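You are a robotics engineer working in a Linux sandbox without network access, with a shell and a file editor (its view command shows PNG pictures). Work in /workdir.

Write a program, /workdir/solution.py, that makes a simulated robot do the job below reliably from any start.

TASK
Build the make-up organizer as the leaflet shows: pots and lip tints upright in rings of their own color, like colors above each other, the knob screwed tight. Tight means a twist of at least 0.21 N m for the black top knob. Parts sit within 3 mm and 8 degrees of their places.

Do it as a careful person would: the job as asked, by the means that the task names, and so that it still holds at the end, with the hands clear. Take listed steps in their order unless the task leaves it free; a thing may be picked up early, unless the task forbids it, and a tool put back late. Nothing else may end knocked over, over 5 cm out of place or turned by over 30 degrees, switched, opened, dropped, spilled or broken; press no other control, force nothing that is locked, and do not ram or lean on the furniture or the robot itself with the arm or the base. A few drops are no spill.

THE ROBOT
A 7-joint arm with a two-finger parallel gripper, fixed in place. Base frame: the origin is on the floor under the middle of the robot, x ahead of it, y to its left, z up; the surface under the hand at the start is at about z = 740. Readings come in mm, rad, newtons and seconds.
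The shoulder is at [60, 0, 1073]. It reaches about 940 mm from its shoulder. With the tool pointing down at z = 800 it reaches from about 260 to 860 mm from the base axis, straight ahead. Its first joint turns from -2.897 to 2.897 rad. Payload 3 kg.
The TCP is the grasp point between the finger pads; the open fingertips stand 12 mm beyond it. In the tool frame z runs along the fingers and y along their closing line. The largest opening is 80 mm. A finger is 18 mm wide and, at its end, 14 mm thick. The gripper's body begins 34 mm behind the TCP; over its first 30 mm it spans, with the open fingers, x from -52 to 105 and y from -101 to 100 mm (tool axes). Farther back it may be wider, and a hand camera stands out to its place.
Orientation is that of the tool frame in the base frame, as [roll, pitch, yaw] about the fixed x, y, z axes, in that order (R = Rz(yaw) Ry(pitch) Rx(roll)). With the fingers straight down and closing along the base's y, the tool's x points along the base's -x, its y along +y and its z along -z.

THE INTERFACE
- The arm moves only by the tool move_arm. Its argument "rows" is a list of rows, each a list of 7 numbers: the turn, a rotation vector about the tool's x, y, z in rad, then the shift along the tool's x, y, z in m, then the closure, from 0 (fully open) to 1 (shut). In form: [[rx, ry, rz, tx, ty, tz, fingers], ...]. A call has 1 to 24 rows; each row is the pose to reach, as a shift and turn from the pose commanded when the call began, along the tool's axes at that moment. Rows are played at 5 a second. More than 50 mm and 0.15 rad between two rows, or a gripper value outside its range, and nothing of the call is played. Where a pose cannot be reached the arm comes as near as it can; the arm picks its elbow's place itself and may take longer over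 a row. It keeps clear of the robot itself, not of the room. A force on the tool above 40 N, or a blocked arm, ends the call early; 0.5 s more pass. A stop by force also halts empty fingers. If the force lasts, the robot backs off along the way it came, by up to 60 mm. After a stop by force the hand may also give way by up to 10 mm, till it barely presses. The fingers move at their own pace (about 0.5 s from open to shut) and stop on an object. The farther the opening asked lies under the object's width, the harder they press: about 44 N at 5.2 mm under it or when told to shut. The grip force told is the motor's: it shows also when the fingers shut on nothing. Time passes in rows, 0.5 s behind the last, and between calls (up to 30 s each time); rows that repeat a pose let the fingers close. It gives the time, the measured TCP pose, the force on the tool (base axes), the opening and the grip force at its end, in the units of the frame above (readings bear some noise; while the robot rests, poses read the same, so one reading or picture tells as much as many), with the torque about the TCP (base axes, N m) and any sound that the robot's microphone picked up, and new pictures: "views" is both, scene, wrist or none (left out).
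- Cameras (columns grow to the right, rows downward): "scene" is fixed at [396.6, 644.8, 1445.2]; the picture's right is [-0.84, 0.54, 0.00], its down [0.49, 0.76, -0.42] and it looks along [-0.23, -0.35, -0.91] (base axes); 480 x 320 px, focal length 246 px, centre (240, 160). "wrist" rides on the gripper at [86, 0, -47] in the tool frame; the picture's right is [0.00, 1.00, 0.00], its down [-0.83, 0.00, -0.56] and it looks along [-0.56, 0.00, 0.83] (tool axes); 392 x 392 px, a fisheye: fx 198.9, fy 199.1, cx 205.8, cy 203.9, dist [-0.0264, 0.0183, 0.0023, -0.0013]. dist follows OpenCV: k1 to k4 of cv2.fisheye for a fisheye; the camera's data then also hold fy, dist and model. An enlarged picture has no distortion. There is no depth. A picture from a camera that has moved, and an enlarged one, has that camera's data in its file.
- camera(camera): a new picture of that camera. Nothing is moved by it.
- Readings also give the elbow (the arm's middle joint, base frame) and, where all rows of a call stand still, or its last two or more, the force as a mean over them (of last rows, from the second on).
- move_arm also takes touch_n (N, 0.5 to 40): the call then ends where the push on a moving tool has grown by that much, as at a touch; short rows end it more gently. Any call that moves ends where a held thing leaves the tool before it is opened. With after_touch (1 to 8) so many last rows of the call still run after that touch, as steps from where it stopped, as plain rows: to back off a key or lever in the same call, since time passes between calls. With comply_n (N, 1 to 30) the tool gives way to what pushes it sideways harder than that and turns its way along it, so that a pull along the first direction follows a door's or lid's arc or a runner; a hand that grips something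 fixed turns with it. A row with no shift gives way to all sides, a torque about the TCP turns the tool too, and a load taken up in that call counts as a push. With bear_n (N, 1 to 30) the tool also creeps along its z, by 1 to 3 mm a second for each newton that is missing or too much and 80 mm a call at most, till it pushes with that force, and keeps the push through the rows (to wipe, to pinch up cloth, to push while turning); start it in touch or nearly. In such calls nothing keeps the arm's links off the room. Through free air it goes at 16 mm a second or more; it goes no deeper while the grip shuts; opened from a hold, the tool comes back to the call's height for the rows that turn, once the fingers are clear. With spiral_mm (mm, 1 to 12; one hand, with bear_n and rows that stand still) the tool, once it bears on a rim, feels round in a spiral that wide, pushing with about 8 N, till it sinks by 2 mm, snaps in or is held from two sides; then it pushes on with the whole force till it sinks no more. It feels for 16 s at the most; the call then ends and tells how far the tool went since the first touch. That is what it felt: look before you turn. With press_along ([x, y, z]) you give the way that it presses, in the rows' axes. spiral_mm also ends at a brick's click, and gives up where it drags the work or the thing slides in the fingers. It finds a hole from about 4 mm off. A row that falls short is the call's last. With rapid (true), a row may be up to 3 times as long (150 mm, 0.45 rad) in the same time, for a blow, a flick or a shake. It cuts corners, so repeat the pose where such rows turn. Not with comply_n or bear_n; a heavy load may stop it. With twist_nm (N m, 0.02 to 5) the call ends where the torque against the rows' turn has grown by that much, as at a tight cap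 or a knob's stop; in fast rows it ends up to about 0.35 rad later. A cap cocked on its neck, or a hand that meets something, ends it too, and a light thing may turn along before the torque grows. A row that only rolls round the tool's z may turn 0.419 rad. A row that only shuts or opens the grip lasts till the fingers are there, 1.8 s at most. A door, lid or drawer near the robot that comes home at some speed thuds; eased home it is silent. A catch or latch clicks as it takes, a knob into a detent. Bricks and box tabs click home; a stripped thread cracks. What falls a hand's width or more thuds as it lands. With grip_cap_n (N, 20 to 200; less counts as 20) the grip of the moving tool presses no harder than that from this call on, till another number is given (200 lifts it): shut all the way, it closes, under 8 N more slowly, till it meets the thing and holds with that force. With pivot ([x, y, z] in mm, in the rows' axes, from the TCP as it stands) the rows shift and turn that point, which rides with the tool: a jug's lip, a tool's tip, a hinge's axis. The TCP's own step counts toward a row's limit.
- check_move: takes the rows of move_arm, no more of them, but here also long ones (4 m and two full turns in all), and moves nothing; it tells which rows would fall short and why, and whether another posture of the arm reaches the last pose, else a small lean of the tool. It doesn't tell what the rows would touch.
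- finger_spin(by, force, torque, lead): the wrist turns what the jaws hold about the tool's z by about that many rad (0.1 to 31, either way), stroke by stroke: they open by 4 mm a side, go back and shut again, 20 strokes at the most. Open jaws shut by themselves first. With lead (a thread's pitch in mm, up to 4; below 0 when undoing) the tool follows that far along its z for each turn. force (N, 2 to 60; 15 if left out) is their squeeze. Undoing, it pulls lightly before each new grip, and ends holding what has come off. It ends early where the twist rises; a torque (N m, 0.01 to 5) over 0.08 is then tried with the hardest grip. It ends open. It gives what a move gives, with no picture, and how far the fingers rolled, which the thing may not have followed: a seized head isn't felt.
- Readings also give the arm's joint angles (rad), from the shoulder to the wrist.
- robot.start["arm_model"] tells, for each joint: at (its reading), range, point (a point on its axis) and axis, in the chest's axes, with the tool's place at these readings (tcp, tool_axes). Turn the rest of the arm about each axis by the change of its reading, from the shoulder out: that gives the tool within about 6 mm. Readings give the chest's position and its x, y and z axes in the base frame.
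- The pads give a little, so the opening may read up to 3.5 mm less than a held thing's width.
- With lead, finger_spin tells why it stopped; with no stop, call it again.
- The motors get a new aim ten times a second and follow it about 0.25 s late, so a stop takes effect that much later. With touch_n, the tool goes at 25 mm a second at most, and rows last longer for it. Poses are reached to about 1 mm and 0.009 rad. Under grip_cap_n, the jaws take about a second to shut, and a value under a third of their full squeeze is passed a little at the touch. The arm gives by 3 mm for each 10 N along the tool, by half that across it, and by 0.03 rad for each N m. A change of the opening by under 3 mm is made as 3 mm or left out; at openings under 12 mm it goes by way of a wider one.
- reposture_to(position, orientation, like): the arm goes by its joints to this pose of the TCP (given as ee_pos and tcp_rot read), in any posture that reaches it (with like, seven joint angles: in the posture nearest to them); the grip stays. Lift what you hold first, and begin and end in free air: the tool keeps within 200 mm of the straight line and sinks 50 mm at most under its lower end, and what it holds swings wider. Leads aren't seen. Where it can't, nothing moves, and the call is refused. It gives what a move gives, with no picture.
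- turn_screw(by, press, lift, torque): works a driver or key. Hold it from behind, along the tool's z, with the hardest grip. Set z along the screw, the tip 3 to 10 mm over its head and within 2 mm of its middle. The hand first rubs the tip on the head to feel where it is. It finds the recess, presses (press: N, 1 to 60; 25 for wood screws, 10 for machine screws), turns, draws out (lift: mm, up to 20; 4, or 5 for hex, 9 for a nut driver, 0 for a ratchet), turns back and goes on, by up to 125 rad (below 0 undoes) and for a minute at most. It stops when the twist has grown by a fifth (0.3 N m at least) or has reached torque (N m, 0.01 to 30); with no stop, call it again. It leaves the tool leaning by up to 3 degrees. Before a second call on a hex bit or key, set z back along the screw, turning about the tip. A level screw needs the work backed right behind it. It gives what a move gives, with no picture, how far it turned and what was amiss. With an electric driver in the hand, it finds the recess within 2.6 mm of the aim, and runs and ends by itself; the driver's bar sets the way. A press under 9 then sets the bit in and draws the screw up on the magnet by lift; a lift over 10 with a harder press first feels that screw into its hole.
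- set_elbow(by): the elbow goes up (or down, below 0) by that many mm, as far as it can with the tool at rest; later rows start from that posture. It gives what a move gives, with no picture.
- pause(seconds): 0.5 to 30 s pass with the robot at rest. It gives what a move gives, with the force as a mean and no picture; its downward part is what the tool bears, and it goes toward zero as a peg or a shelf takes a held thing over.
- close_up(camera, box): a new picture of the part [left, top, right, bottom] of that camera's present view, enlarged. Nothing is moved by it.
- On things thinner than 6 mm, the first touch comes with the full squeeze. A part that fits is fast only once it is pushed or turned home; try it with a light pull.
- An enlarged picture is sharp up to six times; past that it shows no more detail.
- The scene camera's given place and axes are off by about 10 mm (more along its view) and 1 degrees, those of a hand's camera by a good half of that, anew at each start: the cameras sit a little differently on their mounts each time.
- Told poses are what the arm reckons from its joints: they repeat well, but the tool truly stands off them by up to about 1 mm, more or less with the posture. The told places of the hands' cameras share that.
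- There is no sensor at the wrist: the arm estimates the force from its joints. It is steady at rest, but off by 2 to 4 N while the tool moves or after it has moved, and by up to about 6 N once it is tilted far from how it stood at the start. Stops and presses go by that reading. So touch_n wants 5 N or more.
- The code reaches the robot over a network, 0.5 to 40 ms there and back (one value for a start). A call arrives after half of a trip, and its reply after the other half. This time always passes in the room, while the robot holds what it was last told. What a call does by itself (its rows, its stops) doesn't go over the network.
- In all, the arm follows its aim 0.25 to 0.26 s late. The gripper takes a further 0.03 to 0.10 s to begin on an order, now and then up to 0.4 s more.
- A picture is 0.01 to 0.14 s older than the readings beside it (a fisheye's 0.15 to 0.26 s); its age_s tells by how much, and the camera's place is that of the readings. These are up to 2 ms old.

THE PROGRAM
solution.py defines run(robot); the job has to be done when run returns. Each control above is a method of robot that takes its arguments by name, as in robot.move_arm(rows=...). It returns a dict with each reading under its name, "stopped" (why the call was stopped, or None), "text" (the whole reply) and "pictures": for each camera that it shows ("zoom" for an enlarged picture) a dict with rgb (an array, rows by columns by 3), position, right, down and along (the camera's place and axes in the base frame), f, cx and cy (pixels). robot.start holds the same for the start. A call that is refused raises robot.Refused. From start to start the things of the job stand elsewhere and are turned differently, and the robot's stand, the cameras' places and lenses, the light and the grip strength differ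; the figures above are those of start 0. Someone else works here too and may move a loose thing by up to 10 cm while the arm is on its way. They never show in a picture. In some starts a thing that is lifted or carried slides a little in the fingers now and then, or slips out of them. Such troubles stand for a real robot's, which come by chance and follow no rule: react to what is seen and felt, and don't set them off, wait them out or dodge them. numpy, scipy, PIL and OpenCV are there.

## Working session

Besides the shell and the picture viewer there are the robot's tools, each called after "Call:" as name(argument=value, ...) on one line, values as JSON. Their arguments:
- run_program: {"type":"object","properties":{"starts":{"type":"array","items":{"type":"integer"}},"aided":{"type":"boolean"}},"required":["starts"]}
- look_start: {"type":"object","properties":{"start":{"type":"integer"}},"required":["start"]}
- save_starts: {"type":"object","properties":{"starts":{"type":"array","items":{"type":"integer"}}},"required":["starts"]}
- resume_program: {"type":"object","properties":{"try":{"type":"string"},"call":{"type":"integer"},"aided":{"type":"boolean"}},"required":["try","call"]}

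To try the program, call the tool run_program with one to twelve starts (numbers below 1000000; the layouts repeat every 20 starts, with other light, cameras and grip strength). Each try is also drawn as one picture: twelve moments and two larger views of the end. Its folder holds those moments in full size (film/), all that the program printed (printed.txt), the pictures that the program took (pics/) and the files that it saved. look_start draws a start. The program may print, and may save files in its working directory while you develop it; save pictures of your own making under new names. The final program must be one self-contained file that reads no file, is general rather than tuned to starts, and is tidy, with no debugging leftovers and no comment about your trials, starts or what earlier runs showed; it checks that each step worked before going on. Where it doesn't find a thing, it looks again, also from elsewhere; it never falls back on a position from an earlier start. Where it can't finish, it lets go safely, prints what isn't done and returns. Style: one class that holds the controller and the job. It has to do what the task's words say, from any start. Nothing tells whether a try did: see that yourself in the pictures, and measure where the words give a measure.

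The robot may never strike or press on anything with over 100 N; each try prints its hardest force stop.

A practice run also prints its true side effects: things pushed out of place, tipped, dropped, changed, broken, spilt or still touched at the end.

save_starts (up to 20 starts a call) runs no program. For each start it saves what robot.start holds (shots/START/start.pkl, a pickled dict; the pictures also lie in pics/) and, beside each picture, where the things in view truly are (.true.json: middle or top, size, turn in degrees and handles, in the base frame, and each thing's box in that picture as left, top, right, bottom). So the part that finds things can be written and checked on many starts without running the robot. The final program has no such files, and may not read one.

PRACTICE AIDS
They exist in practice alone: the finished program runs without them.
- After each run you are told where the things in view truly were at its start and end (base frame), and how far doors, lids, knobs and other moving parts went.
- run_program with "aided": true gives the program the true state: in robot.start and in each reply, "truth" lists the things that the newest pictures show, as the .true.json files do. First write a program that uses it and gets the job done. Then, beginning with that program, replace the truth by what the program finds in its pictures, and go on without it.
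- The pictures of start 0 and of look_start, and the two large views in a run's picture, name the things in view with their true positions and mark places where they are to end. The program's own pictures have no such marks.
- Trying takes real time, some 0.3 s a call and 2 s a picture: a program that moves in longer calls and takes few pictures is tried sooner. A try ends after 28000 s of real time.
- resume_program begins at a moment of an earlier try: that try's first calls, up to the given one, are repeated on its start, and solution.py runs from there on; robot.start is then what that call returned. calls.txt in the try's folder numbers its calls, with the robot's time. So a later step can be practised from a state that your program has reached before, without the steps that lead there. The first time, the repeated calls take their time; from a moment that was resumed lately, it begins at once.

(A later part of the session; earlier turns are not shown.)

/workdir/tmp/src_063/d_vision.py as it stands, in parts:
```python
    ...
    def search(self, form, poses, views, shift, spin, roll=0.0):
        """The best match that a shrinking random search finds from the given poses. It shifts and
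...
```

```bash
cd /workdir; grep -H -E "passed its limit" runs/*/log.txt | sed -E 's/\(the readings.*//' | cut -c1-170 | tail -60; echo
```

```text
runs/022_start22/log.txt:   [412 move_arm] stopped in row 20: the force on the tool passed its limit at 40 N 
runs/022_start22/log.txt: 412 t964 !! TROUBLE RuntimeError('a move was cut short: stopped in row 20: the force on the tool passed its limit at 40 N 
runs/022_start22/log.txt:   [415 move_arm] stopped in row 10: the force on the tool passed its limit at 47 N 
runs/022_start22/log.txt: 415 t999 !! TROUBLE RuntimeError('a move was cut short: stopped in row 10: the force on the tool passed its limit at 47 N 
runs/022_start22/log.txt:   [418 move_arm] stopped in row 10: the force on the tool passed its limit at 51 N 
runs/022_start22/log.txt: 418 t1034 !! TROUBLE RuntimeError('a move was cut short: stopped in row 10: the force on the tool passed its limit at 51 N 
runs/022_start22/log.txt:   [421 move_arm] stopped in row 10: the force on the tool passed its limit at 49 N 
runs/022_start22/log.txt: 421 t1070 !! TROUBLE RuntimeError('a move was cut short: stopped in row 10: the force on the tool passed its limit at 49 N 
runs/026_start11/log.txt:   [1249 move_arm] stopped in row 11: the force on the tool passed its limit at 44 N 
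runs/026_start11/log.txt:1249 t2566 !! TROUBLE RuntimeError('a move was cut short: stopped in row 11: the force on the tool passed its limit at 44 N 
runs/026_start11/log.txt:   [1251 move_arm] stopped in row 13: the force on the tool passed its limit at 42 N 
runs/026_start11/log.txt:   [1253 move_arm] stopped in row 13: the force on the tool passed its limit at 103 N 
runs/026_start7/log.txt:   [1132 move_arm] stopped in row 10: the force on the tool passed its limit at 49 N 
runs/026_start7/log.txt:1132 t2442 !! TROUBLE RuntimeError('a move was cut short: stopped in row 10: the force on the tool passed its limit at 49 N 
runs/026_start7/log.txt:   [1134 move_arm] stopped in row 14: the force on the tool passed its limit at 66 N 
runs/026_start7/log.txt:   [1136 move_arm] stopped in row 12: the force on the tool passed its limit at 51 N 
runs/028_start12/log.txt:   [409 move_arm] stopped in row 1: the force on the tool passed its limit at 40 N 
runs/028_start12/log.txt: 409 t944 !! TROUBLE RuntimeError('a move was cut short: stopped in row 1: the force on the tool passed its limit at 40 N 
runs/028_start18/log.txt:   [217 move_arm] stopped in row 5: the force on the tool passed its limit at 40 N 
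runs/028_start18/log.txt:   [235 move_arm] stopped in row 3: the force on the tool passed its limit at 40 N 
runs/028_start5/log.txt:   [265 move_arm] stopped in row 4: the force on the tool passed its limit at 40 N 
runs/028_start5/log.txt: 265 t524 !! TROUBLE RuntimeError('a move was cut short: stopped in row 4: the force on the tool passed its limit at 40 N 
runs/031_start134/log.txt:   [259 move_arm] stopped in row 11: the force on the tool passed its limit at 40 N 
runs/035_start162/log.txt:   [786 move_arm] stopped in row 3: the force on the tool passed its limit at 43 N 
runs/035_start162/log.txt:   [904 move_arm] stopped in row 3: the force on the tool passed its limit at 44 N 
runs/035_start162/log.txt:   [1005 move_arm] stopped in row 3: the force on the tool passed its limit at 52 N 
runs/035_start162/log.txt:   [1089 move_arm] stopped in row 3: the force on the tool passed its limit at 40 N 
runs/035_start162/log.txt:   [1180 move_arm] stopped in row 3: the force on the tool passed its limit at 40 N 
runs/035_start162/log.txt:   [1369 move_arm] stopped in row 3: the force on the tool passed its limit at 50 N 
runs/035_start162/log.txt:   [1449 move_arm] stopped in row 3: the force on the tool passed its limit at 40 N 
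runs/035_start162/log.txt:   [1577 move_arm] stopped in row 3: the force on the tool passed its limit at 60 N 
runs/035_start162/log.txt:   [1617 move_arm] stopped in row 4: the force on the tool passed its limit at 40 N 
runs/035_start167/log.txt:   [905 move_arm] stopped in row 3: the force on the tool passed its limit at 45 N 
runs/035_start167/log.txt: 905 t1884 !! TROUBLE RuntimeError('a move was cut short: stopped in row 3: the force on the tool passed its limit at 45 N 
runs/038_start163/log.txt:   [778 finger_spin] the force on the tool passed its limit at 46 N 
runs/048_start240/log.txt:   [1308 move_arm] stopped in row 5: the force on the tool passed its limit at 40 N 
runs/048_start241/log.txt:   [1327 move_arm] stopped in row 8: the force on the tool passed its limit at 40 N 
runs/049_start241/log.txt:   [413 move_arm] stopped in row 8: the force on the tool passed its limit at 40 N 
runs/049_start241/log.txt:   [439 move_arm] stopped in row 8: the force on the tool passed its limit at 40 N 
runs/049_start241/log.txt:   [472 move_arm] stopped in row 4: the force on the tool passed its limit at 40 N 
runs/062_start1035/log.txt:   [173 move_arm] stopped in row 1: the force on the tool passed its limit at 40 N 
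runs/062_start1049/log.txt:   [402 finger_spin] the force on the tool passed its limit at 49 N 
runs/064_start1023/log.txt:   [283 move_arm] stopped in row 1: the force on the tool passed its limit at 150 N 
```

```bash
cd /workdir; cat src/b_model.py
```

```text
# ---------------------------------------------------------------- colors and shapes

COLORS = ('red', 'pink', 'purple', 'orange', 'white', 'black', 'brass', 'walnut', 'wood', 'plain')
WOOD, PLAIN = COLORS.index('wood'), COLORS.index('plain')
# The way in Lab space in which each ring color stands out from wood; all else is told by lightness.
CONTRAST = np.array([(0, 0.95, -0.3), (0, 0.45, -0.9), (0, 0.5, -0.86), (0, 0.75, 0.65)] + [(1, 0, 0)] * 6)


def likeness(hsv, board, on_table, beyond):
    """How well each pixel goes with each of COLORS, from -1 to 1. Before the table any brown is walnut;
    before the leaflet and the floor, white and brown tell nothing."""
    hue, strength, light = cv2.split(hsv)
    hue = (hue + 180) % 360 - 180
    board_hue, board_strength = board[:2]

    def over(value, limit, soft):
        return np.clip((value - limit) / soft, -1, 1)

    def hues(low, high):
        return np.minimum(over(hue, low, 4), over(high, hue, 4))

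    def every(*tests):
        return np.min(tests, 0)

    lit = over(light, 0.1, 0.04)
    glare = every(over(light, 0.85, 0.05), over(0.3, strength, 0.1)).clip(None, 0.2)
    sheen = every(over(light, 0.72, 0.05), over(strength, 0.02, 0.05)).clip(None, 0.05)
    pale = np.where(abs(hue - 20) < 50, board_strength - np.interp(light, (0.3, 0.5, 0.8, 1), (0, 0.07, 0.14, 0.22)),
                    np.where(abs(hue + 65) < 35, 0.06, np.interp(board_strength, (0.38, 0.5), (0.14, 0.06))))
    maps = [np.max([glare, every(hues(-28, 11), sheen), every(hues(-16, 11), over(strength, 0.55, 0.12), lit)], 0),
            np.maximum(glare, every(hues(-78, 3), over(strength, 0.04, 0.03), over(0.66, strength, 0.08),
                                    over(light, 0.22, 0.08))),
            np.max([glare, every(hues(-110, -55), sheen), every(hues(-110, -55), over(strength, 0.3, 0.1), lit)], 0),
            np.max([glare, every(hues(board_hue + 3, 70), sheen), every(
                hues(12, 55), over(strength + (light - 0.8).clip(0), 0.66, 0.08), over(light, 0.25, 0.08))], 0),
            every(over(pale, strength, 0.08), over(light, 0.2, 0.08)),
            np.max([over(0.14, light, 0.05), every(over(0.2, strength, 0.1), 0.1 + 0.3 * over(0.45, light, 0.1)),
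                    every(hues(-180, -60), over(0.4, strength, 0.1), over(0.5, light, 0.1)).clip(None, 0.5)], 0),
            np.max([glare, every(hues(10, 75), over(strength, 0.7, 0.1), lit), over(0.2, light, 0.05).clip(None, 0),
                    every(hues(board_hue + 6, 110), over(strength, 0.25, 0.1)).clip(None, 0.1)], 0),
            np.maximum(over(0.08, light, 0.03).clip(None, 0.2), every(
                over(board_hue + np.interp(light, (0.05, 0.16, 0.55, 1), (-11, -4.7, -4.7, 1)), hue, 1.7),
                over(hue, board_hue + np.interp(light, (0.1, 0.25), (-30, -17)), 4), over(strength, 0.2, 0.06)))]
    white, walnut = maps[COLORS.index('white')], maps[COLORS.index('walnut')]
    brown = every(hues(-20, 50), over(strength, 0.25, 0.08), over(0.4, light, 0.1))
    walnut[on_table] = np.maximum(walnut, brown)[on_table]
    white[beyond], walnut[beyond] = white[beyond].clip(None, 0), walnut[beyond].clip(None, 0)
    return np.dstack(maps + [0 * hue] * 2).astype(np.float16)


def lathe(outline, profile, at=(0, 0)):
    """Edge and surface samples of a body. The profile gives, from the bottom up, rows of the
    outline's scale, the height, and the color of the face that follows."""
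    scale, height = np.array([row[:2] for row in profile], float).T
    nodes = np.dstack([scale[:, None, None] * outline + at, np.tile(height[:, None], len(outline))])
    ahead = np.roll(nodes, -1, 1)
    area = np.cross(ahead[1:] - nodes[:-1], nodes[1:] - ahead[:-1]) / 2
    normal = unit(area)
    color = np.tile([[COLORS.index(row[2])] for row in profile[:-1]], len(outline))
    outer = np.tile(np.diff(height)[:, None] > -1e-6, len(outline))
    faces = np.dstack([normal, color, outer])
    edges = []
    for group in ((nodes[1:-1], ahead[1:-1], faces[1:], faces[:-1]),
                  (nodes[:-1], nodes[1:], np.roll(faces, 1, 1), faces)):
        for start, end, left, right in zip(*[a.reshape(-1, a.shape[-1]) for a in group]):
            along, bend = unit(end - start), left[:3] @ right[:3]
            sharp = bend < (0.75 if min(abs(left[2]), abs(right[2])) < 0.1 else 0.5)
            fold = left[3] != right[3] or sharp and np.cross(left[:3], right[:3]) @ along > 0
            if fold or bend < 0.9999:
                length = np.linalg.norm(end - start)
                count = int(np.clip(length / 2.5, 6 if len(outline) == 4 and length > 3 else 1, 30))
                edges += [[*(start + share * (end - start)), *along, *left[:4], *right[:4], fold, left[4] * right[4]]
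                          for share in np.linspace(0, 1, count + 2)[1:-1]]
    size = (np.linalg.norm(area, axis=2) * (color < WOOD) * outer).ravel()
    count = int(size.sum() / 4)
    i, j = np.divmod(np.searchsorted(np.cumsum(size), (np.arange(count) + 0.5) * 4), len(outline))
    u, v = np.random.default_rng(0).random((2, count, 1))
    points = (nodes[i, j] * u + ahead[i, j] * (1 - u)) * v + (nodes[i + 1, j] * u + ahead[i + 1, j] * (1 - u)) * (1 - v)
    return np.array(edges), np.c_[points, normal[i, j], color[i, j]]


def shape(*bodies, signed=False):
    """Bodies put together. A signed shape is of light wood and rings, lit from above."""
    edges, skin = [np.vstack(samples) for samples in zip(*bodies)]
    if signed:
        edges = edges[(edges[:, 9] != WOOD) | (edges[:, 8] > 0.9)]
    skin = skin[np.random.default_rng(0).permutation(len(skin))[:220]]
    return Record(points=edges[:, :3], along=edges[:, 3:6], left=edges[:, 6:10], right=edges[:, 10:14],
                  fold=edges[:, 14] > 0, outer=edges[:, 15] > 0, signed=signed,
                  skin=skin[:, :3], normals=skin[:, 3:6], colors=skin[:, 6].astype(int))


def slab(length, width, z, color, at=(0, 0)):
    return lathe(rectangle(length, width), [(0, z[0], color), (1, z[0], color), (1, z[1], color), (0, z[1])], at)


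# ---------------------------------------------------------------- the kit

# Heights over the board.
TABLE, PLATE, POST_TOP, TIER_SEAT, TENON_TOP, HUB_TOP, ROD_TOP = -12.0, 14.0, 46.0, 66.2, 87.0, 88.0, 113.0
# The corner of the base, and of the tier, in which each color has its ring.
CORNERS = {'red': (-1, -1), 'purple': (-1, 1), 'pink': (1, -1), 'orange': (1, 1)}
QUARTERS = np.arange(4) * np.pi / 2
POT_RING, TINT_RING = 42.0, 31.8
ROUND = circle(40)

BASE_BLOCKS = [block((-89.7, 89.7), (-89.7, 89.7), (0, PLATE)), block((-6.6, 6.6), (-6.6, 6.6), (0, TENON_TOP))] + [
    block(x, y, (0, top), angle) for angle in QUARTERS for x, y, top in (
        ((77, 89.4), (77, 89.4), POST_TOP), ((3.1, 13.3), (3.1, 13.3), TIER_SEAT),
        ((60.4, 71.6), (3.1, 7.7), 26), ((60.4, 71.6), (-7.7, -3.1), 26))]
BASE_SOLIDS = BASE_BLOCKS + [drum(0, 0, 3, (0, ROD_TOP))] + [
    block(x, (70.8 * side, 77 * side), (0, POST_TOP), angle)
    for angle in QUARTERS for side in (1, -1) for x in ((72.9, 78), (84.2, 89.4))]
BASE = shape(*[slab(*(abs(yaw(b[2])[:2, :2]) @ b[3:5] * 2), b[6:], 'wood', b[:2]) for b in BASE_BLOCKS],
             *[lathe(ROUND, [(0, PLATE, 'plain'), (24.8, PLATE, c), (24.8, 18.7, c), (21.2, 18.7, c),
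                             (21.2, 14.5, c), (0, 14.5)], np.multiply(at, POT_RING)) for c, at in CORNERS.items()],
             signed=True)
TIER_SOLIDS = np.array([drum(0, 0, 62.5, (-11, -7)), drum(0, 0, 16.7, (-7, 11))] + [
    drum(*np.multiply(at, TINT_RING), 13.5, (-7, 7.2)) for at in CORNERS.values()])
# Points that cover the tier's upper side, for when it lies aslant.
TIER_TOP = np.array([(*at, z) for x, y, _, outer, _, _, low, high in TIER_SOLIDS
                     for radius, z in [(r, high) for r in np.arange(outer - 4, 0, -9)] + [(outer - 4, low + 5)]
                     for at in (x, y) + radius * circle(int(radius * 0.7) + 3)])
ROWS = (145, 180, 215, 250)
# The middles of the slots in which the rails and dividers are supplied.
HOLDERS = {'rail': [(65, y) for y in ROWS], 'divider': [(-90, y) for y in ROWS]}
# The table, and the work board with its tint rack, its pin and the clips that hold the rails and dividers.
BOARD_SOLIDS = [block((-2000, 2000), (-2000, 2000), (-100, TABLE)), block((-155, 155), (-270, 270), (TABLE, 0)),
                block((-152, -120), (-94, 94), (0, 20)), drum(135, 38, 4, (0, 12))] + [
    block((x - 5, x + 5), (y - 8.2, y + 8.2), (0, 12)) for x in (-108, -72, 15, 115) for y in ROWS]
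GROUND = BOARD_SOLIDS[:2] + BASE_BLOCKS
CLIP_JAWS = [block((x - 5, x + 5), (y + 3.2 * side, y + 8.2 * side), (0, 12))
             for x in (-108, -72, 15, 115) for y in ROWS for side in (1, -1)]
# Where the hand camera looks for parts: on and round the board, then farther out.
ZONES = [(70, -220), (-130, -250), (-170, 0), (-60, 190), (140, 30)]
OUTSKIRTS = [(-40, 380), (-40, -420)]
EDGE = -230.0  # the table's near edge
OVERHANG = 6.5  # how far past the board's rim the middle of a propped part lies
THREAD = 6.3  # how far the knob goes down as it is screwed on
SURE = 0.38  # the score from which a find is believed
# Where a part is aimed, along and across it, at each new try to put it in.
SHIFTS = [(0, 0), (-1, 0), (1, 0), (0, 0), (0, 0.8), (0, -0.8), (2.2, 0.4), (-2.2, -0.4)]
# The turns that leave a rail or divider as it was.
FLIPS = pose(rotation=turn(np.vstack([np.zeros(3), np.pi * np.eye(3)])))
# The ways in which a rough fit of one may be off: along its length, or rolled about a long edge.
NEAR_MISSES = [pose((shift, 0, 0)) for shift in np.arange(-45, 46, 6)] + [
    pose((0, 0, edge), turn([roll, 0, 0])) @ pose((0, 0, -edge))
    for edge in (-15, 0, 15) for roll in (-0.9, -0.45, 0.45, 0.9, 1.57)]

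# For each kind: the stretch of its z axis along which the pads may press, the height of its middle
# when in place, the height at which it enters that place, and the slant from which it rights itself.
KINDS = {'rail': ((-15, 15), PLATE + 15, POST_TOP, 0), 'divider': ((-23, 23), PLATE + 23, TIER_SEAT, 0),
         'pot': ((-14, 15), PLATE + 16, 19.0, 0.3), 'tier': ((-7, 11), TIER_SEAT + 11, TENON_TOP, 0),
         'collar': ((-7, 7), HUB_TOP + 7, ROD_TOP, 0.45), 'knob': ((-7, 6.3), HUB_TOP + 25, ROD_TOP, 0.3),
         'tint': ((-33, 34), TIER_SEAT + 39, TIER_SEAT + 18.2, 0)}
# The kinds that look much the same however they lie.
SQUAT = ('collar', 'knob')
# How a part may be put down, from the goal back to the first step of righting it. A rail or divider that
# has fallen flat may be propped on the board's rim and then pushed upright against it.
STANCES = {**dict.fromkeys(HOLDERS, ('place', 'stand', 'prop', 'lie')), 'tier': ('place', 'stand')}
# Poses along the board's rim, with y pointing off the board.
RIM = np.array([pose(rotation=yaw(angle)) @ pose((along, out, 0))
                for angle, half, out in zip(QUARTERS, (155, 270) * 2, (270, 155) * 2)
                for along in np.linspace(60 - half, half - 60, int(half / 12))])


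def leaflet(foot, angle):
    """Steps that cover the leaflet, which leans back behind the board."""
    return [block((foot + 0.55 * z, foot + 400), (-500, 500), (TABLE + z, TABLE + z + 12), angle)
            for z in range(0, 264, 12)]


def kit():
    """The parts in the leaflet's order. The origin of each is its middle; width is that of the place to grip."""
    def part(kind, color, size, width, *bodies):
        stretch, level, entry, slant = KINDS[kind]
        flat = kind in HOLDERS
        return Record(kind=kind, color=color, name=f'{color} {kind}', size=np.array(size, float), width=width,
                      shape=shape(*bodies, signed=kind == 'tier'), stretch=stretch, level=level, entry=entry,
                      stances=STANCES.get(kind, ('place', 'stand', 'lie', 'upend')),
                      slant=slant, flat=flat, round=not flat and kind != 'tier',
                      pose=None, seen=None, wedged=False, done=False)

    def turned(kind, color, diameter, height, profile):
        return part(kind, color, (diameter, diameter, height), diameter,
                    lathe(ROUND, [(r, z - height / 2, *rest) for r, z, *rest in profile]))

    def plate(kind, color, length, height):
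        top, short = height / 2, 1 - 3.4 / length
        profile = [(0, -top), (short, -top), (1, 1.7 - top), (1, top - 1.7), (short, top), (0, top)]
        return part(kind, color, (length, 5, height), 5,
                    lathe(rectangle(length, 5), [(*row, color) for row in profile]))

    parts = [plate('rail', 'walnut', 152, 30) for _ in range(4)] + [plate('divider', 'white', 69, 46) for _ in range(4)]
    parts += [turned('pot', c, 40, 32, [
        (0, 0, 'white'), (18.2, 0, 'white'), (20, 1.8, 'white'), (20, 19.5, c), (20, 31, c), (19.2, 32, c),
        (0, 32)]) for c in CORNERS]
    parts.append(part(
        'tier', 'purple', (125, 125, 22), 33.4,
        lathe(circle(60), [(0, -11, 'wood'), (62.5, -11, 'wood'), (62.5, -6.7, 'wood'), (0, -6.7)]),
        lathe(ROUND, [(16.8, -6.7, 'wood'), (16.8, 10.9, 'wood'), (0, 10.9)]),
        lathe(rectangle(14.5, 14.5), [(1.1, 10.9, 'wood'), (1, 10.9, 'plain'), (0, 10.9)]),
        *[lathe(ROUND, [(0, -6.7, 'plain'), (13.4, -6.7, c), (13.4, 7.2, c), (9.8, 7.2, c), (9.8, 0)],
                np.multiply(at, TINT_RING)) for c, at in CORNERS.items()]))
    parts[-1].name = 'tier'
    parts.append(turned('collar', 'brass', 22, 14, [
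        (0, 0, 'plain'), (3.5, 0, 'brass'), (11, 0, 'brass'), (11, 14, 'brass'), (3.5, 14, 'plain'), (0, 14)]))
    parts.append(turned('knob', 'black', 30, 22, [
        (0, 0, 'plain'), (4.25, 0, 'black'), (11, 0, 'plain'), (15, 3.9, 'black'), (15, 17, 'black'),
        (14, 18.6, 'black'), (8, 22, 'black'), (0, 22)]))
    parts += [turned('tint', c, 19, 70, [
        (0, 0, 'black'), (8.2, 0, 'black'), (9.45, 1.3, 'black'), (9.45, 26.2, 'plain'), (9.5, 31.1, c),
        (9.5, 69, c), (8.3, 70, c), (0, 70)]) for c in CORNERS]
    return parts
```

```bash
cd /workdir
cat > solution.py <<'EOF'
import re
def run(robot):
    gape = robot.start['opening']
    print('gape', gape, robot.start['ee_pos'], robot.start['wrist_force'])
    def call(openings, dy=0, **k):
        r = robot.move_arm(rows=[[0, 0, 0, 0, dy / 1000, 0, 1 - o / 80] for o in openings], views='none', **k)
        m = re.search(r'at (\d+) N', r['stopped'] or '')
        return r, (int(m.group(1)) if m else 0)
    def shut(method):
        t = call([gape])[0]['t']
        if method == 'direct': r, f = call([0] * 3, touch_n=40, grip_cap_n=200)
        if method == 'cap': r, f = call([0] * 3, touch_n=40, grip_cap_n=150)
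        if method == 'cap20': r, f = call([0] * 3, touch_n=40, grip_cap_n=20)
        if method == 'two': r, f = call([6, 6, 0, 0], touch_n=40, grip_cap_n=200)
        if method == 'two4': r, f = call([4.5, 4.5, 0, 0], touch_n=40, grip_cap_n=200)
        return f"{f}/{r['opening']}/{r['finger_force']:.0f}/{r['t']-t:.1f}s/{r['wrist_force']}"
    r, f = call([0] * 3, touch_n=40)
    print('first', f, r['opening'], r['wrist_force'], r['ee_pos'])
    y = 0
    for dy in (0, 0.7, 1.4, 2.1, 2.8, -0.7, -1.4, -2.1, -2.8):
        call([gape], grip_cap_n=200); r, _ = call([gape] * 2, dy - y); y = dy
        print(dy, r['ee_pos'])
        for m in ('direct', 'cap', 'cap20', 'two', 'two4'):
            print('   ', m, shut(m))
    call([gape], grip_cap_n=200)
EOF
```

```text
(no output)
```

Call:
resume_program(try="064_start1023", call=282, aided=true)

```text
start 1023: the program ran to its end; ended at 702 s after 110 calls; force stops 1, the hardest at 150 N; side effects: none; picture: runs/065_start1023/film.png
truly, at the start (base frame, mm): long side rail middle [262.0, 544.0, 767.0], turned 45.0 degrees; white divider middle [152.0, 435.0, 775.0], turned 45.0 degrees; long side rail middle [286.0, 520.0, 767.0], turned 45.0 degrees; white divider middle [177.0, 410.0, 775.0], turned 45.0 degrees; long side rail middle [311.0, 495.0, 767.0], turned 45.0 degrees; white divider middle [202.0, 385.0, 775.0], turned 45.0 degrees; long side rail middle [336.0, 470.0, 767.0], turned 45.0 degrees; white divider middle [226.0, 361.0, 775.0], turned 45.0 degrees; red blush pot middle [434.0, 1.0, 760.0], turned -37.0 degrees; pink blush pot middle [448.0, 126.0, 768.0], turned -62.0 degrees; orange blush pot middle [594.0, 66.0, 756.0], turned -155.0 degrees; purple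 blush pot middle [467.0, 191.0, 768.0], turned -45.0 degrees; round upper tier middle [608.0, 231.0, 763.0], turned -59.0 degrees; brass collar middle [509.0, 451.0, 750.0], turned -47.0 degrees; red lip tint middle [134.0, 325.0, 775.0], turned -18.0 degrees; pink lip tint middle [310.0, 135.0, 749.0], turned -53.0 degrees
truly, at the end (base frame, mm): long side rail middle [336.0, 263.0, 781.0], turned 135.0 degrees; white divider middle [152.0, 435.0, 775.0], turned 45.0 degrees; long side rail middle [450.0, 264.0, 781.0], turned 45.0 degrees; white divider middle [177.0, 410.0, 775.0], turned 45.0 degrees; long side rail middle [336.0, 379.0, 781.0], turned -135.0 degrees; white divider middle [202.0, 385.0, 775.0], turned 45.0 degrees; long side rail middle [451.0, 379.0, 781.0], turned 135.0 degrees; white divider middle [225.0, 360.0, 775.0], turned 45.0 degrees; red blush pot middle [434.0, 1.0, 760.0], turned -37.0 degrees; pink blush pot middle [448.0, 126.0, 768.0], turned -62.0 degrees; orange blush pot middle [594.0, 66.0, 756.0], turned -155.0 degrees; purple blush pot middle [467.0, 191.0, 768.0], turned -45.0 degrees; round upper tier middle [608.0, 230.0, 763.0], turned -59.0 degrees; brass collar middle [75.0, 577.0, 747.0], turned -142.0 degrees; red lip tint middle [134.0, 325.0, 775.0], turned -18.0 degrees; orange lip tint middle [412.0, 167.0, 787.0], turned -147.0 degrees
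gape 17.3 [239.7, 373.8, 792.7] [0.8, 0.0, 0.4]
first 150 4.6 [0.4, -0.6, 0.5] [239.6, 373.5, 793.5]
0 [239.6, 373.5, 793.5]
    direct 0/4.3/41/1.3s/[0.4, -0.5, 0.6]
    cap 0/4.3/41/1.3s/[0.6, -0.6, 0.7]
    cap20 0/4.6/21/2.0s/[0.5, -0.5, 0.7]
    two 0/4.3/41/1.7s/[0.5, -0.4, 0.7]
    two4 0/4.3/41/1.7s/[0.8, -0.6, 1.0]
0.7 [239.7, 373.4, 793.5]
    direct 0/4.3/41/1.7s/[0.4, -0.6, 0.5]
    cap 0/4.3/41/1.3s/[0.6, -0.3, 0.6]
    cap20 0/4.6/21/1.7s/[0.4, -0.7, 0.6]
    two 0/4.3/41/1.7s/[0.4, -0.8, 0.5]
    two4 0/4.3/41/1.7s/[0.9, -0.7, 0.5]
1.4 [241.0, 372.6, 793.4]
    direct 0/4.3/41/1.3s/[-1.1, 1.2, 1.0]
    cap 0/4.3/41/1.3s/[-0.8, 0.7, 0.8]
    cap20 0/4.6/20/1.7s/[-0.5, 2.3, 1.0]
    two 0/4.3/41/1.7s/[-0.4, 0.8, 1.0]
    two4 0/4.3/41/1.7s/[0.0, 0.3, 0.7]
2.1 [241.6, 372.2, 793.4]
    direct 0/4.6/41/1.3s/[-1.8, 1.7, 0.7]
    cap 0/4.3/41/1.3s/[-1.2, 2.2, 0.5]
    cap20 0/4.6/21/2.2s/[-3.5, 1.5, 0.6]
    two 0/4.3/41/1.7s/[-3.6, 3.0, 1.0]
    two4 0/4.3/41/1.8s/[-0.8, 0.3, 1.1]
2.8 [241.3, 371.7, 793.2]
    direct 0/4.3/41/1.3s/[-3.4, 2.1, 1.0]
    cap 0/4.3/41/1.3s/[-2.9, 2.5, 0.3]
    cap20 0/4.6/21/2.1s/[-2.4, 1.8, 0.1]
    two 0/4.3/41/1.5s/[-3.8, 4.5, 0.0]
    two4 0/4.3/41/1.7s/[-0.4, 0.4, 0.0]
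-0.7 [239.4, 374.7, 793.3]
    direct 0/4.3/41/1.2s/[0.2, 0.0, 0.9]
    cap 0/4.3/41/1.4s/[0.2, -0.1, 0.9]
    cap20 0/4.6/22/2.0s/[0.1, 0.3, 0.9]
    two 0/4.3/41/1.7s/[0.5, 0.2, 0.6]
    two4 0/4.3/42/6.3s/[-0.2, 0.5, 0.6]
-1.4 [238.5, 374.4, 793.6]
    direct 0/4.3/41/1.3s/[0.5, 0.3, 0.5]
    cap 0/4.3/41/1.3s/[0.4, 0.2, 0.5]
    cap20 0/4.6/22/2.0s/[0.3, 0.4, 0.4]
    two 0/4.3/42/1.5s/[0.7, 0.2, 0.4]
    two4 0/4.3/41/1.5s/[0.6, 0.2, 0.5]
-2.1 [238.7, 375.0, 793.6]
    direct 0/4.3/41/1.3s/[1.2, -0.8, 0.5]
    cap 0/4.6/41/1.3s/[2.0, -2.3, 0.6]
    cap20 0/5.0/20/2.0s/[1.5, -1.2, 0.6]
    two 0/5.0/41/1.7s/[2.0, -1.5, 1.4]
    two4 0/5.0/41/1.7s/[0.1, -1.4, 0.9]
-2.8 [237.9, 375.0, 792.9]
    direct 0/5.0/41/1.3s/[1.7, -1.8, 0.9]
    cap 0/5.0/41/1.3s/[1.3, -1.8, 1.3]
    cap20 0/5.0/22/1.7s/[1.2, -1.8, 0.7]
    two 0/5.0/41/1.7s/[1.4, -2.2, 1.5]
    two4 0/5.0/41/2.1s/[2.4, -2.4, 2.1]
```

```bash
cd /workdir; cat > solution.py <<'EOF'
import re, numpy as np
from scipy.spatial.transform import Rotation
def run(robot):
    gape = 17.3
    g = np.random.default_rng(0)
    R = Rotation.from_euler('xyz', robot.start['tcp_rot']).as_matrix()
    home = np.array(robot.start['ee_pos']); at = np.zeros(3)
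    out = open('scan.txt', 'w')
    def call(rows, **k):
        r = robot.move_arm(rows=[[0, 0, 0, *(np.array(d) / 1000), 1 - o / 80] for d, o in rows], views='none', **k)
        m = re.search(r'at (\d+) N', r['stopped'] or '')
        return r, (int(m.group(1)) if m else 0)
    Z = np.zeros(3); up = R[2]
    r, f = call([(Z, 6)] * 2 + [(Z, 0)] * 2, touch_n=40)
    print('first two-stage', f, r['opening'], r['ee_pos'], home)
    for i in range(120):
        goal = np.array([g.uniform(-1, 1), g.uniform(-.8, .8), 0]) + up * g.uniform(-2.5, 1)
        d = goal - at
        call([(Z, gape)])
        a, fa = call([(d + 8 * up, gape), (d + 4 * up, gape), (d, gape), (d, gape)]); at = goal
        b, f = call([(Z, 0)] * 3, touch_n=40)
        jump = np.subtract(b['ee_pos'], a['ee_pos'])
        line = f"{i} z{a['ee_pos'][2]} {((a['ee_pos']-home)@R).round(1)} f{fa}/{f} jump{jump.round(1)} o{b['opening']} F{b['wrist_force']}"
        print(line, file=out)
        if f or fa:
            print(line); at = (b['ee_pos'] - home) @ R
    call([(Z, gape)])
    out.close()
EOF
```

```text
(no output)
```

Call:
resume_program(try="064_start1023", call=282, aided=true)

```text
start 1023: the program ran to its end; ended at 989 s after 362 calls; force stops 0; side effects: none; picture: runs/066_start1023/film.png
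truly, at the start (base frame, mm): long side rail middle [262.0, 544.0, 767.0], turned 45.0 degrees; white divider middle [152.0, 435.0, 775.0], turned 45.0 degrees; long side rail middle [286.0, 520.0, 767.0], turned 45.0 degrees; white divider middle [177.0, 410.0, 775.0], turned 45.0 degrees; long side rail middle [311.0, 495.0, 767.0], turned 45.0 degrees; white divider middle [202.0, 385.0, 775.0], turned 45.0 degrees; long side rail middle [336.0, 470.0, 767.0], turned 45.0 degrees; white divider middle [226.0, 361.0, 775.0], turned 45.0 degrees; red blush pot middle [434.0, 1.0, 760.0], turned -37.0 degrees; pink blush pot middle [448.0, 126.0, 768.0], turned -62.0 degrees; orange blush pot middle [594.0, 66.0, 756.0], turned -155.0 degrees; purple blush pot middle [467.0, 191.0, 768.0], turned -45.0 degrees; round upper tier middle [608.0, 231.0, 763.0], turned -59.0 degrees; brass collar middle [509.0, 451.0, 750.0], turned -47.0 degrees; red lip tint middle [134.0, 325.0, 775.0], turned -18.0 degrees; pink lip tint middle [310.0, 135.0, 749.0], turned -53.0 degrees
truly, at the end (base frame, mm): long side rail middle [336.0, 263.0, 781.0], turned 135.0 degrees; white divider middle [152.0, 435.0, 775.0], turned 45.0 degrees; long side rail middle [450.0, 264.0, 781.0], turned 45.0 degrees; white divider middle [177.0, 410.0, 775.0], turned 45.0 degrees; long side rail middle [336.0, 379.0, 781.0], turned -135.0 degrees; white divider middle [202.0, 385.0, 775.0], turned 45.0 degrees; long side rail middle [451.0, 379.0, 781.0], turned 135.0 degrees; white divider middle [219.0, 353.0, 775.0], turned 45.0 degrees; red blush pot middle [434.0, 1.0, 760.0], turned -37.0 degrees; pink blush pot middle [448.0, 126.0, 768.0], turned -62.0 degrees; orange blush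 pot middle [594.0, 66.0, 756.0], turned -155.0 degrees; purple blush pot middle [467.0, 191.0, 768.0], turned -45.0 degrees; round upper tier middle [608.0, 230.0, 763.0], turned -59.0 degrees; brass collar middle [75.0, 577.0, 747.0], turned -142.0 degrees; red lip tint middle [134.0, 325.0, 775.0], turned -18.0 degrees; orange lip tint middle [412.0, 167.0, 787.0], turned -147.0 degrees
first two-stage 0 5.0 [239.7, 373.8, 792.7] [239.7 373.8 792.7]
```

```bash
cd /workdir; sort -k2,2 runs/066_start1023/scan.txt | awk 'NR%3==1' | cut -c1-110
```

```text
30 z790.0 [0.7 0.2 2.6] f0/0 jump[ 0.8  0.4 -0.1] o5.0 F[0.3, -0.5, 1.7]
3 z790.2 [1.1 0.3 2.4] f0/0 jump[0.  0.  0.1] o5.0 F[0.5, 1.5, 1.9]
6 z790.3 [-0.3  0.3  2.5] f0/0 jump[-0.2  0.7 -0.3] o5.0 F[-0.9, 0.6, 2.1]
20 z790.5 [ 0.2 -0.7  2.2] f0/0 jump[ 0.   0.  -0.1] o5.0 F[-0.3, 1.0, 1.6]
89 z790.5 [-1.   0.1  2.4] f0/0 jump[ 0.   0.  -0.1] o5.0 F[0.3, 0.1, 0.3]
39 z790.6 [-0.5  0.1  2.2] f0/0 jump[0. 0. 0.] o5.0 F[-1.6, 0.0, 0.2]
11 z790.7 [0.4 0.1 2. ] f0/0 jump[0.1 0.  0. ] o5.0 F[1.2, 0.0, 1.9]
41 z790.7 [ 0.3 -0.5  2. ] f0/0 jump[0. 0. 0.] o5.0 F[-0.3, -0.8, 0.8]
90 z790.8 [0.8 0.5 1.8] f0/0 jump[ 0.   0.  -0.1] o5.0 F[0.5, -1.1, 0.0]
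44 z790.9 [0.7 0.3 1.7] f0/0 jump[0. 0. 0.] o5.0 F[0.7, 0.0, 1.7]
61 z790.9 [0.1 0.3 1.8] f0/0 jump[ 0.   0.  -0.1] o5.0 F[0.4, -0.4, 0.8]
0 z791.0 [-0.  -0.4  1.7] f0/0 jump[ 0.   0.4 -0.8] o5.0 F[-0.9, 0.3, 2.4]
33 z791.3 [ 0.3 -0.   1.4] f0/0 jump[ 0.  -0.1  0. ] o5.0 F[-0.3, 0.9, 0.3]
87 z791.3 [-0.5  0.3  1.5] f0/0 jump[ 0.  -0.1 -0.1] o5.0 F[-0.7, -0.6, 0.0]
103 z791.5 [-0.5 -0.2  1.3] f0/0 jump[ 0.  -0.1 -0.1] o5.0 F[-0.7, 0.0, 0.1]
96 z791.5 [-0.2 -0.5  1.2] f0/0 jump[ 0.  -0.1  0. ] o5.0 F[-1.1, -0.4, 0.5]
14 z791.8 [-0.2 -0.1  0.9] f0/0 jump[0. 0. 0.] o5.0 F[0.9, 0.7, 1.1]
62 z791.9 [-0.7  0.9  0.9] f0/0 jump[-0.1  0.1  0.1] o5.0 F[-0.1, 0.0, 0.8]
24 z792.0 [-0.2  0.7  0.7] f0/0 jump[0. 0. 0.] o5.0 F[0.8, 1.3, 0.9]
104 z792.1 [0.2 0.3 0.6] f0/0 jump[-0.1  0.  -0.1] o5.0 F[-0.2, 0.4, 0.5]
43 z792.1 [-0.3  0.1  0.7] f0/0 jump[0. 0. 0.] o5.0 F[-0.7, 0.7, 0.7]
26 z792.2 [ 0.8 -0.1  0.4] f0/0 jump[0. 0. 0.] o5.0 F[1.1, 0.0, 0.9]
15 z792.3 [ 0.7 -0.6  0.3] f0/0 jump[0. 0. 0.] o5.0 F[0.3, -0.7, 2.0]
88 z792.3 [-0.5  0.1  0.5] f0/0 jump[0. 0. 0.] o5.0 F[-0.1, 0.4, 1.9]
2 z792.5 [0.3 0.4 0.2] f0/0 jump[0. 0. 0.] o5.0 F[1.2, 1.0, 1.6]
118 z792.6 [-1.2  0.4  0.3] f0/0 jump[0. 0. 0.] o5.0 F[0.9, 0.2, 2.0]
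45 z792.7 [-0.4  0.4  0.1] f0/0 jump[0. 0. 0.] o5.0 F[0.0, 1.1, 0.5]
59 z792.8 [ 0.5  0.6 -0.2] f0/0 jump[0.  0.  0.1] o5.0 F[-0.4, -0.2, 1.3]
86 z792.8 [-0.3  0.9 -0.1] f0/0 jump[0.  0.1 0. ] o5.0 F[-2.2, 0.4, 0.3]
4 z792.9 [ 0.7 -0.4 -0.3] f0/0 jump[ 0.  -0.1  0. ] o5.0 F[1.1, 0.1, 0.9]
80 z793.0 [-0.9  0.7 -0.2] f0/0 jump[-0.1  0.1  0.1] o5.0 F[-0.4, 0.9, 1.3]
35 z793.1 [ 0.  -0.1 -0.4] f0/0 jump[0. 0. 0.] o5.0 F[0.4, 0.2, 0.0]
94 z793.1 [ 0.5 -0.3 -0.5] f0/0 jump[0. 0. 0.] o4.3 F[-0.1, -0.3, 1.6]
52 z793.2 [ 0.8 -0.  -0.6] f0/0 jump[-0.1  0.   0. ] o5.0 F[0.9, 0.5, 1.8]
116 z793.3 [-0.8  1.1 -0.5] f0/0 jump[-0.1  0.   0.1] o4.3 F[-0.3, 0.8, 1.0]
38 z793.3 [ 0.3 -0.2 -0.6] f0/0 jump[ 0.1 -0.1  0. ] o4.3 F[-1.0, -0.3, 1.6]
8 z793.4 [-0.2 -0.3 -0.7] f0/0 jump[ 0.  -0.1 -0.1] o4.6 F[0.2, 0.0, 1.5]
55 z793.5 [-0.8  0.  -0.7] f0/0 jump[ 0.  -0.1  0. ] o4.3 F[-0.5, -0.3, 0.6]
102 z793.7 [-0.6  0.8 -0.9] f0/0 jump[0.  0.1 0.1] o4.3 F[-0.4, -0.5, 2.1]
64 z793.9 [-0.2 -0.1 -1.2] f0/0 jump[0. 0. 0.] o4.3 F[0.3, 0.5, 0.8]
```

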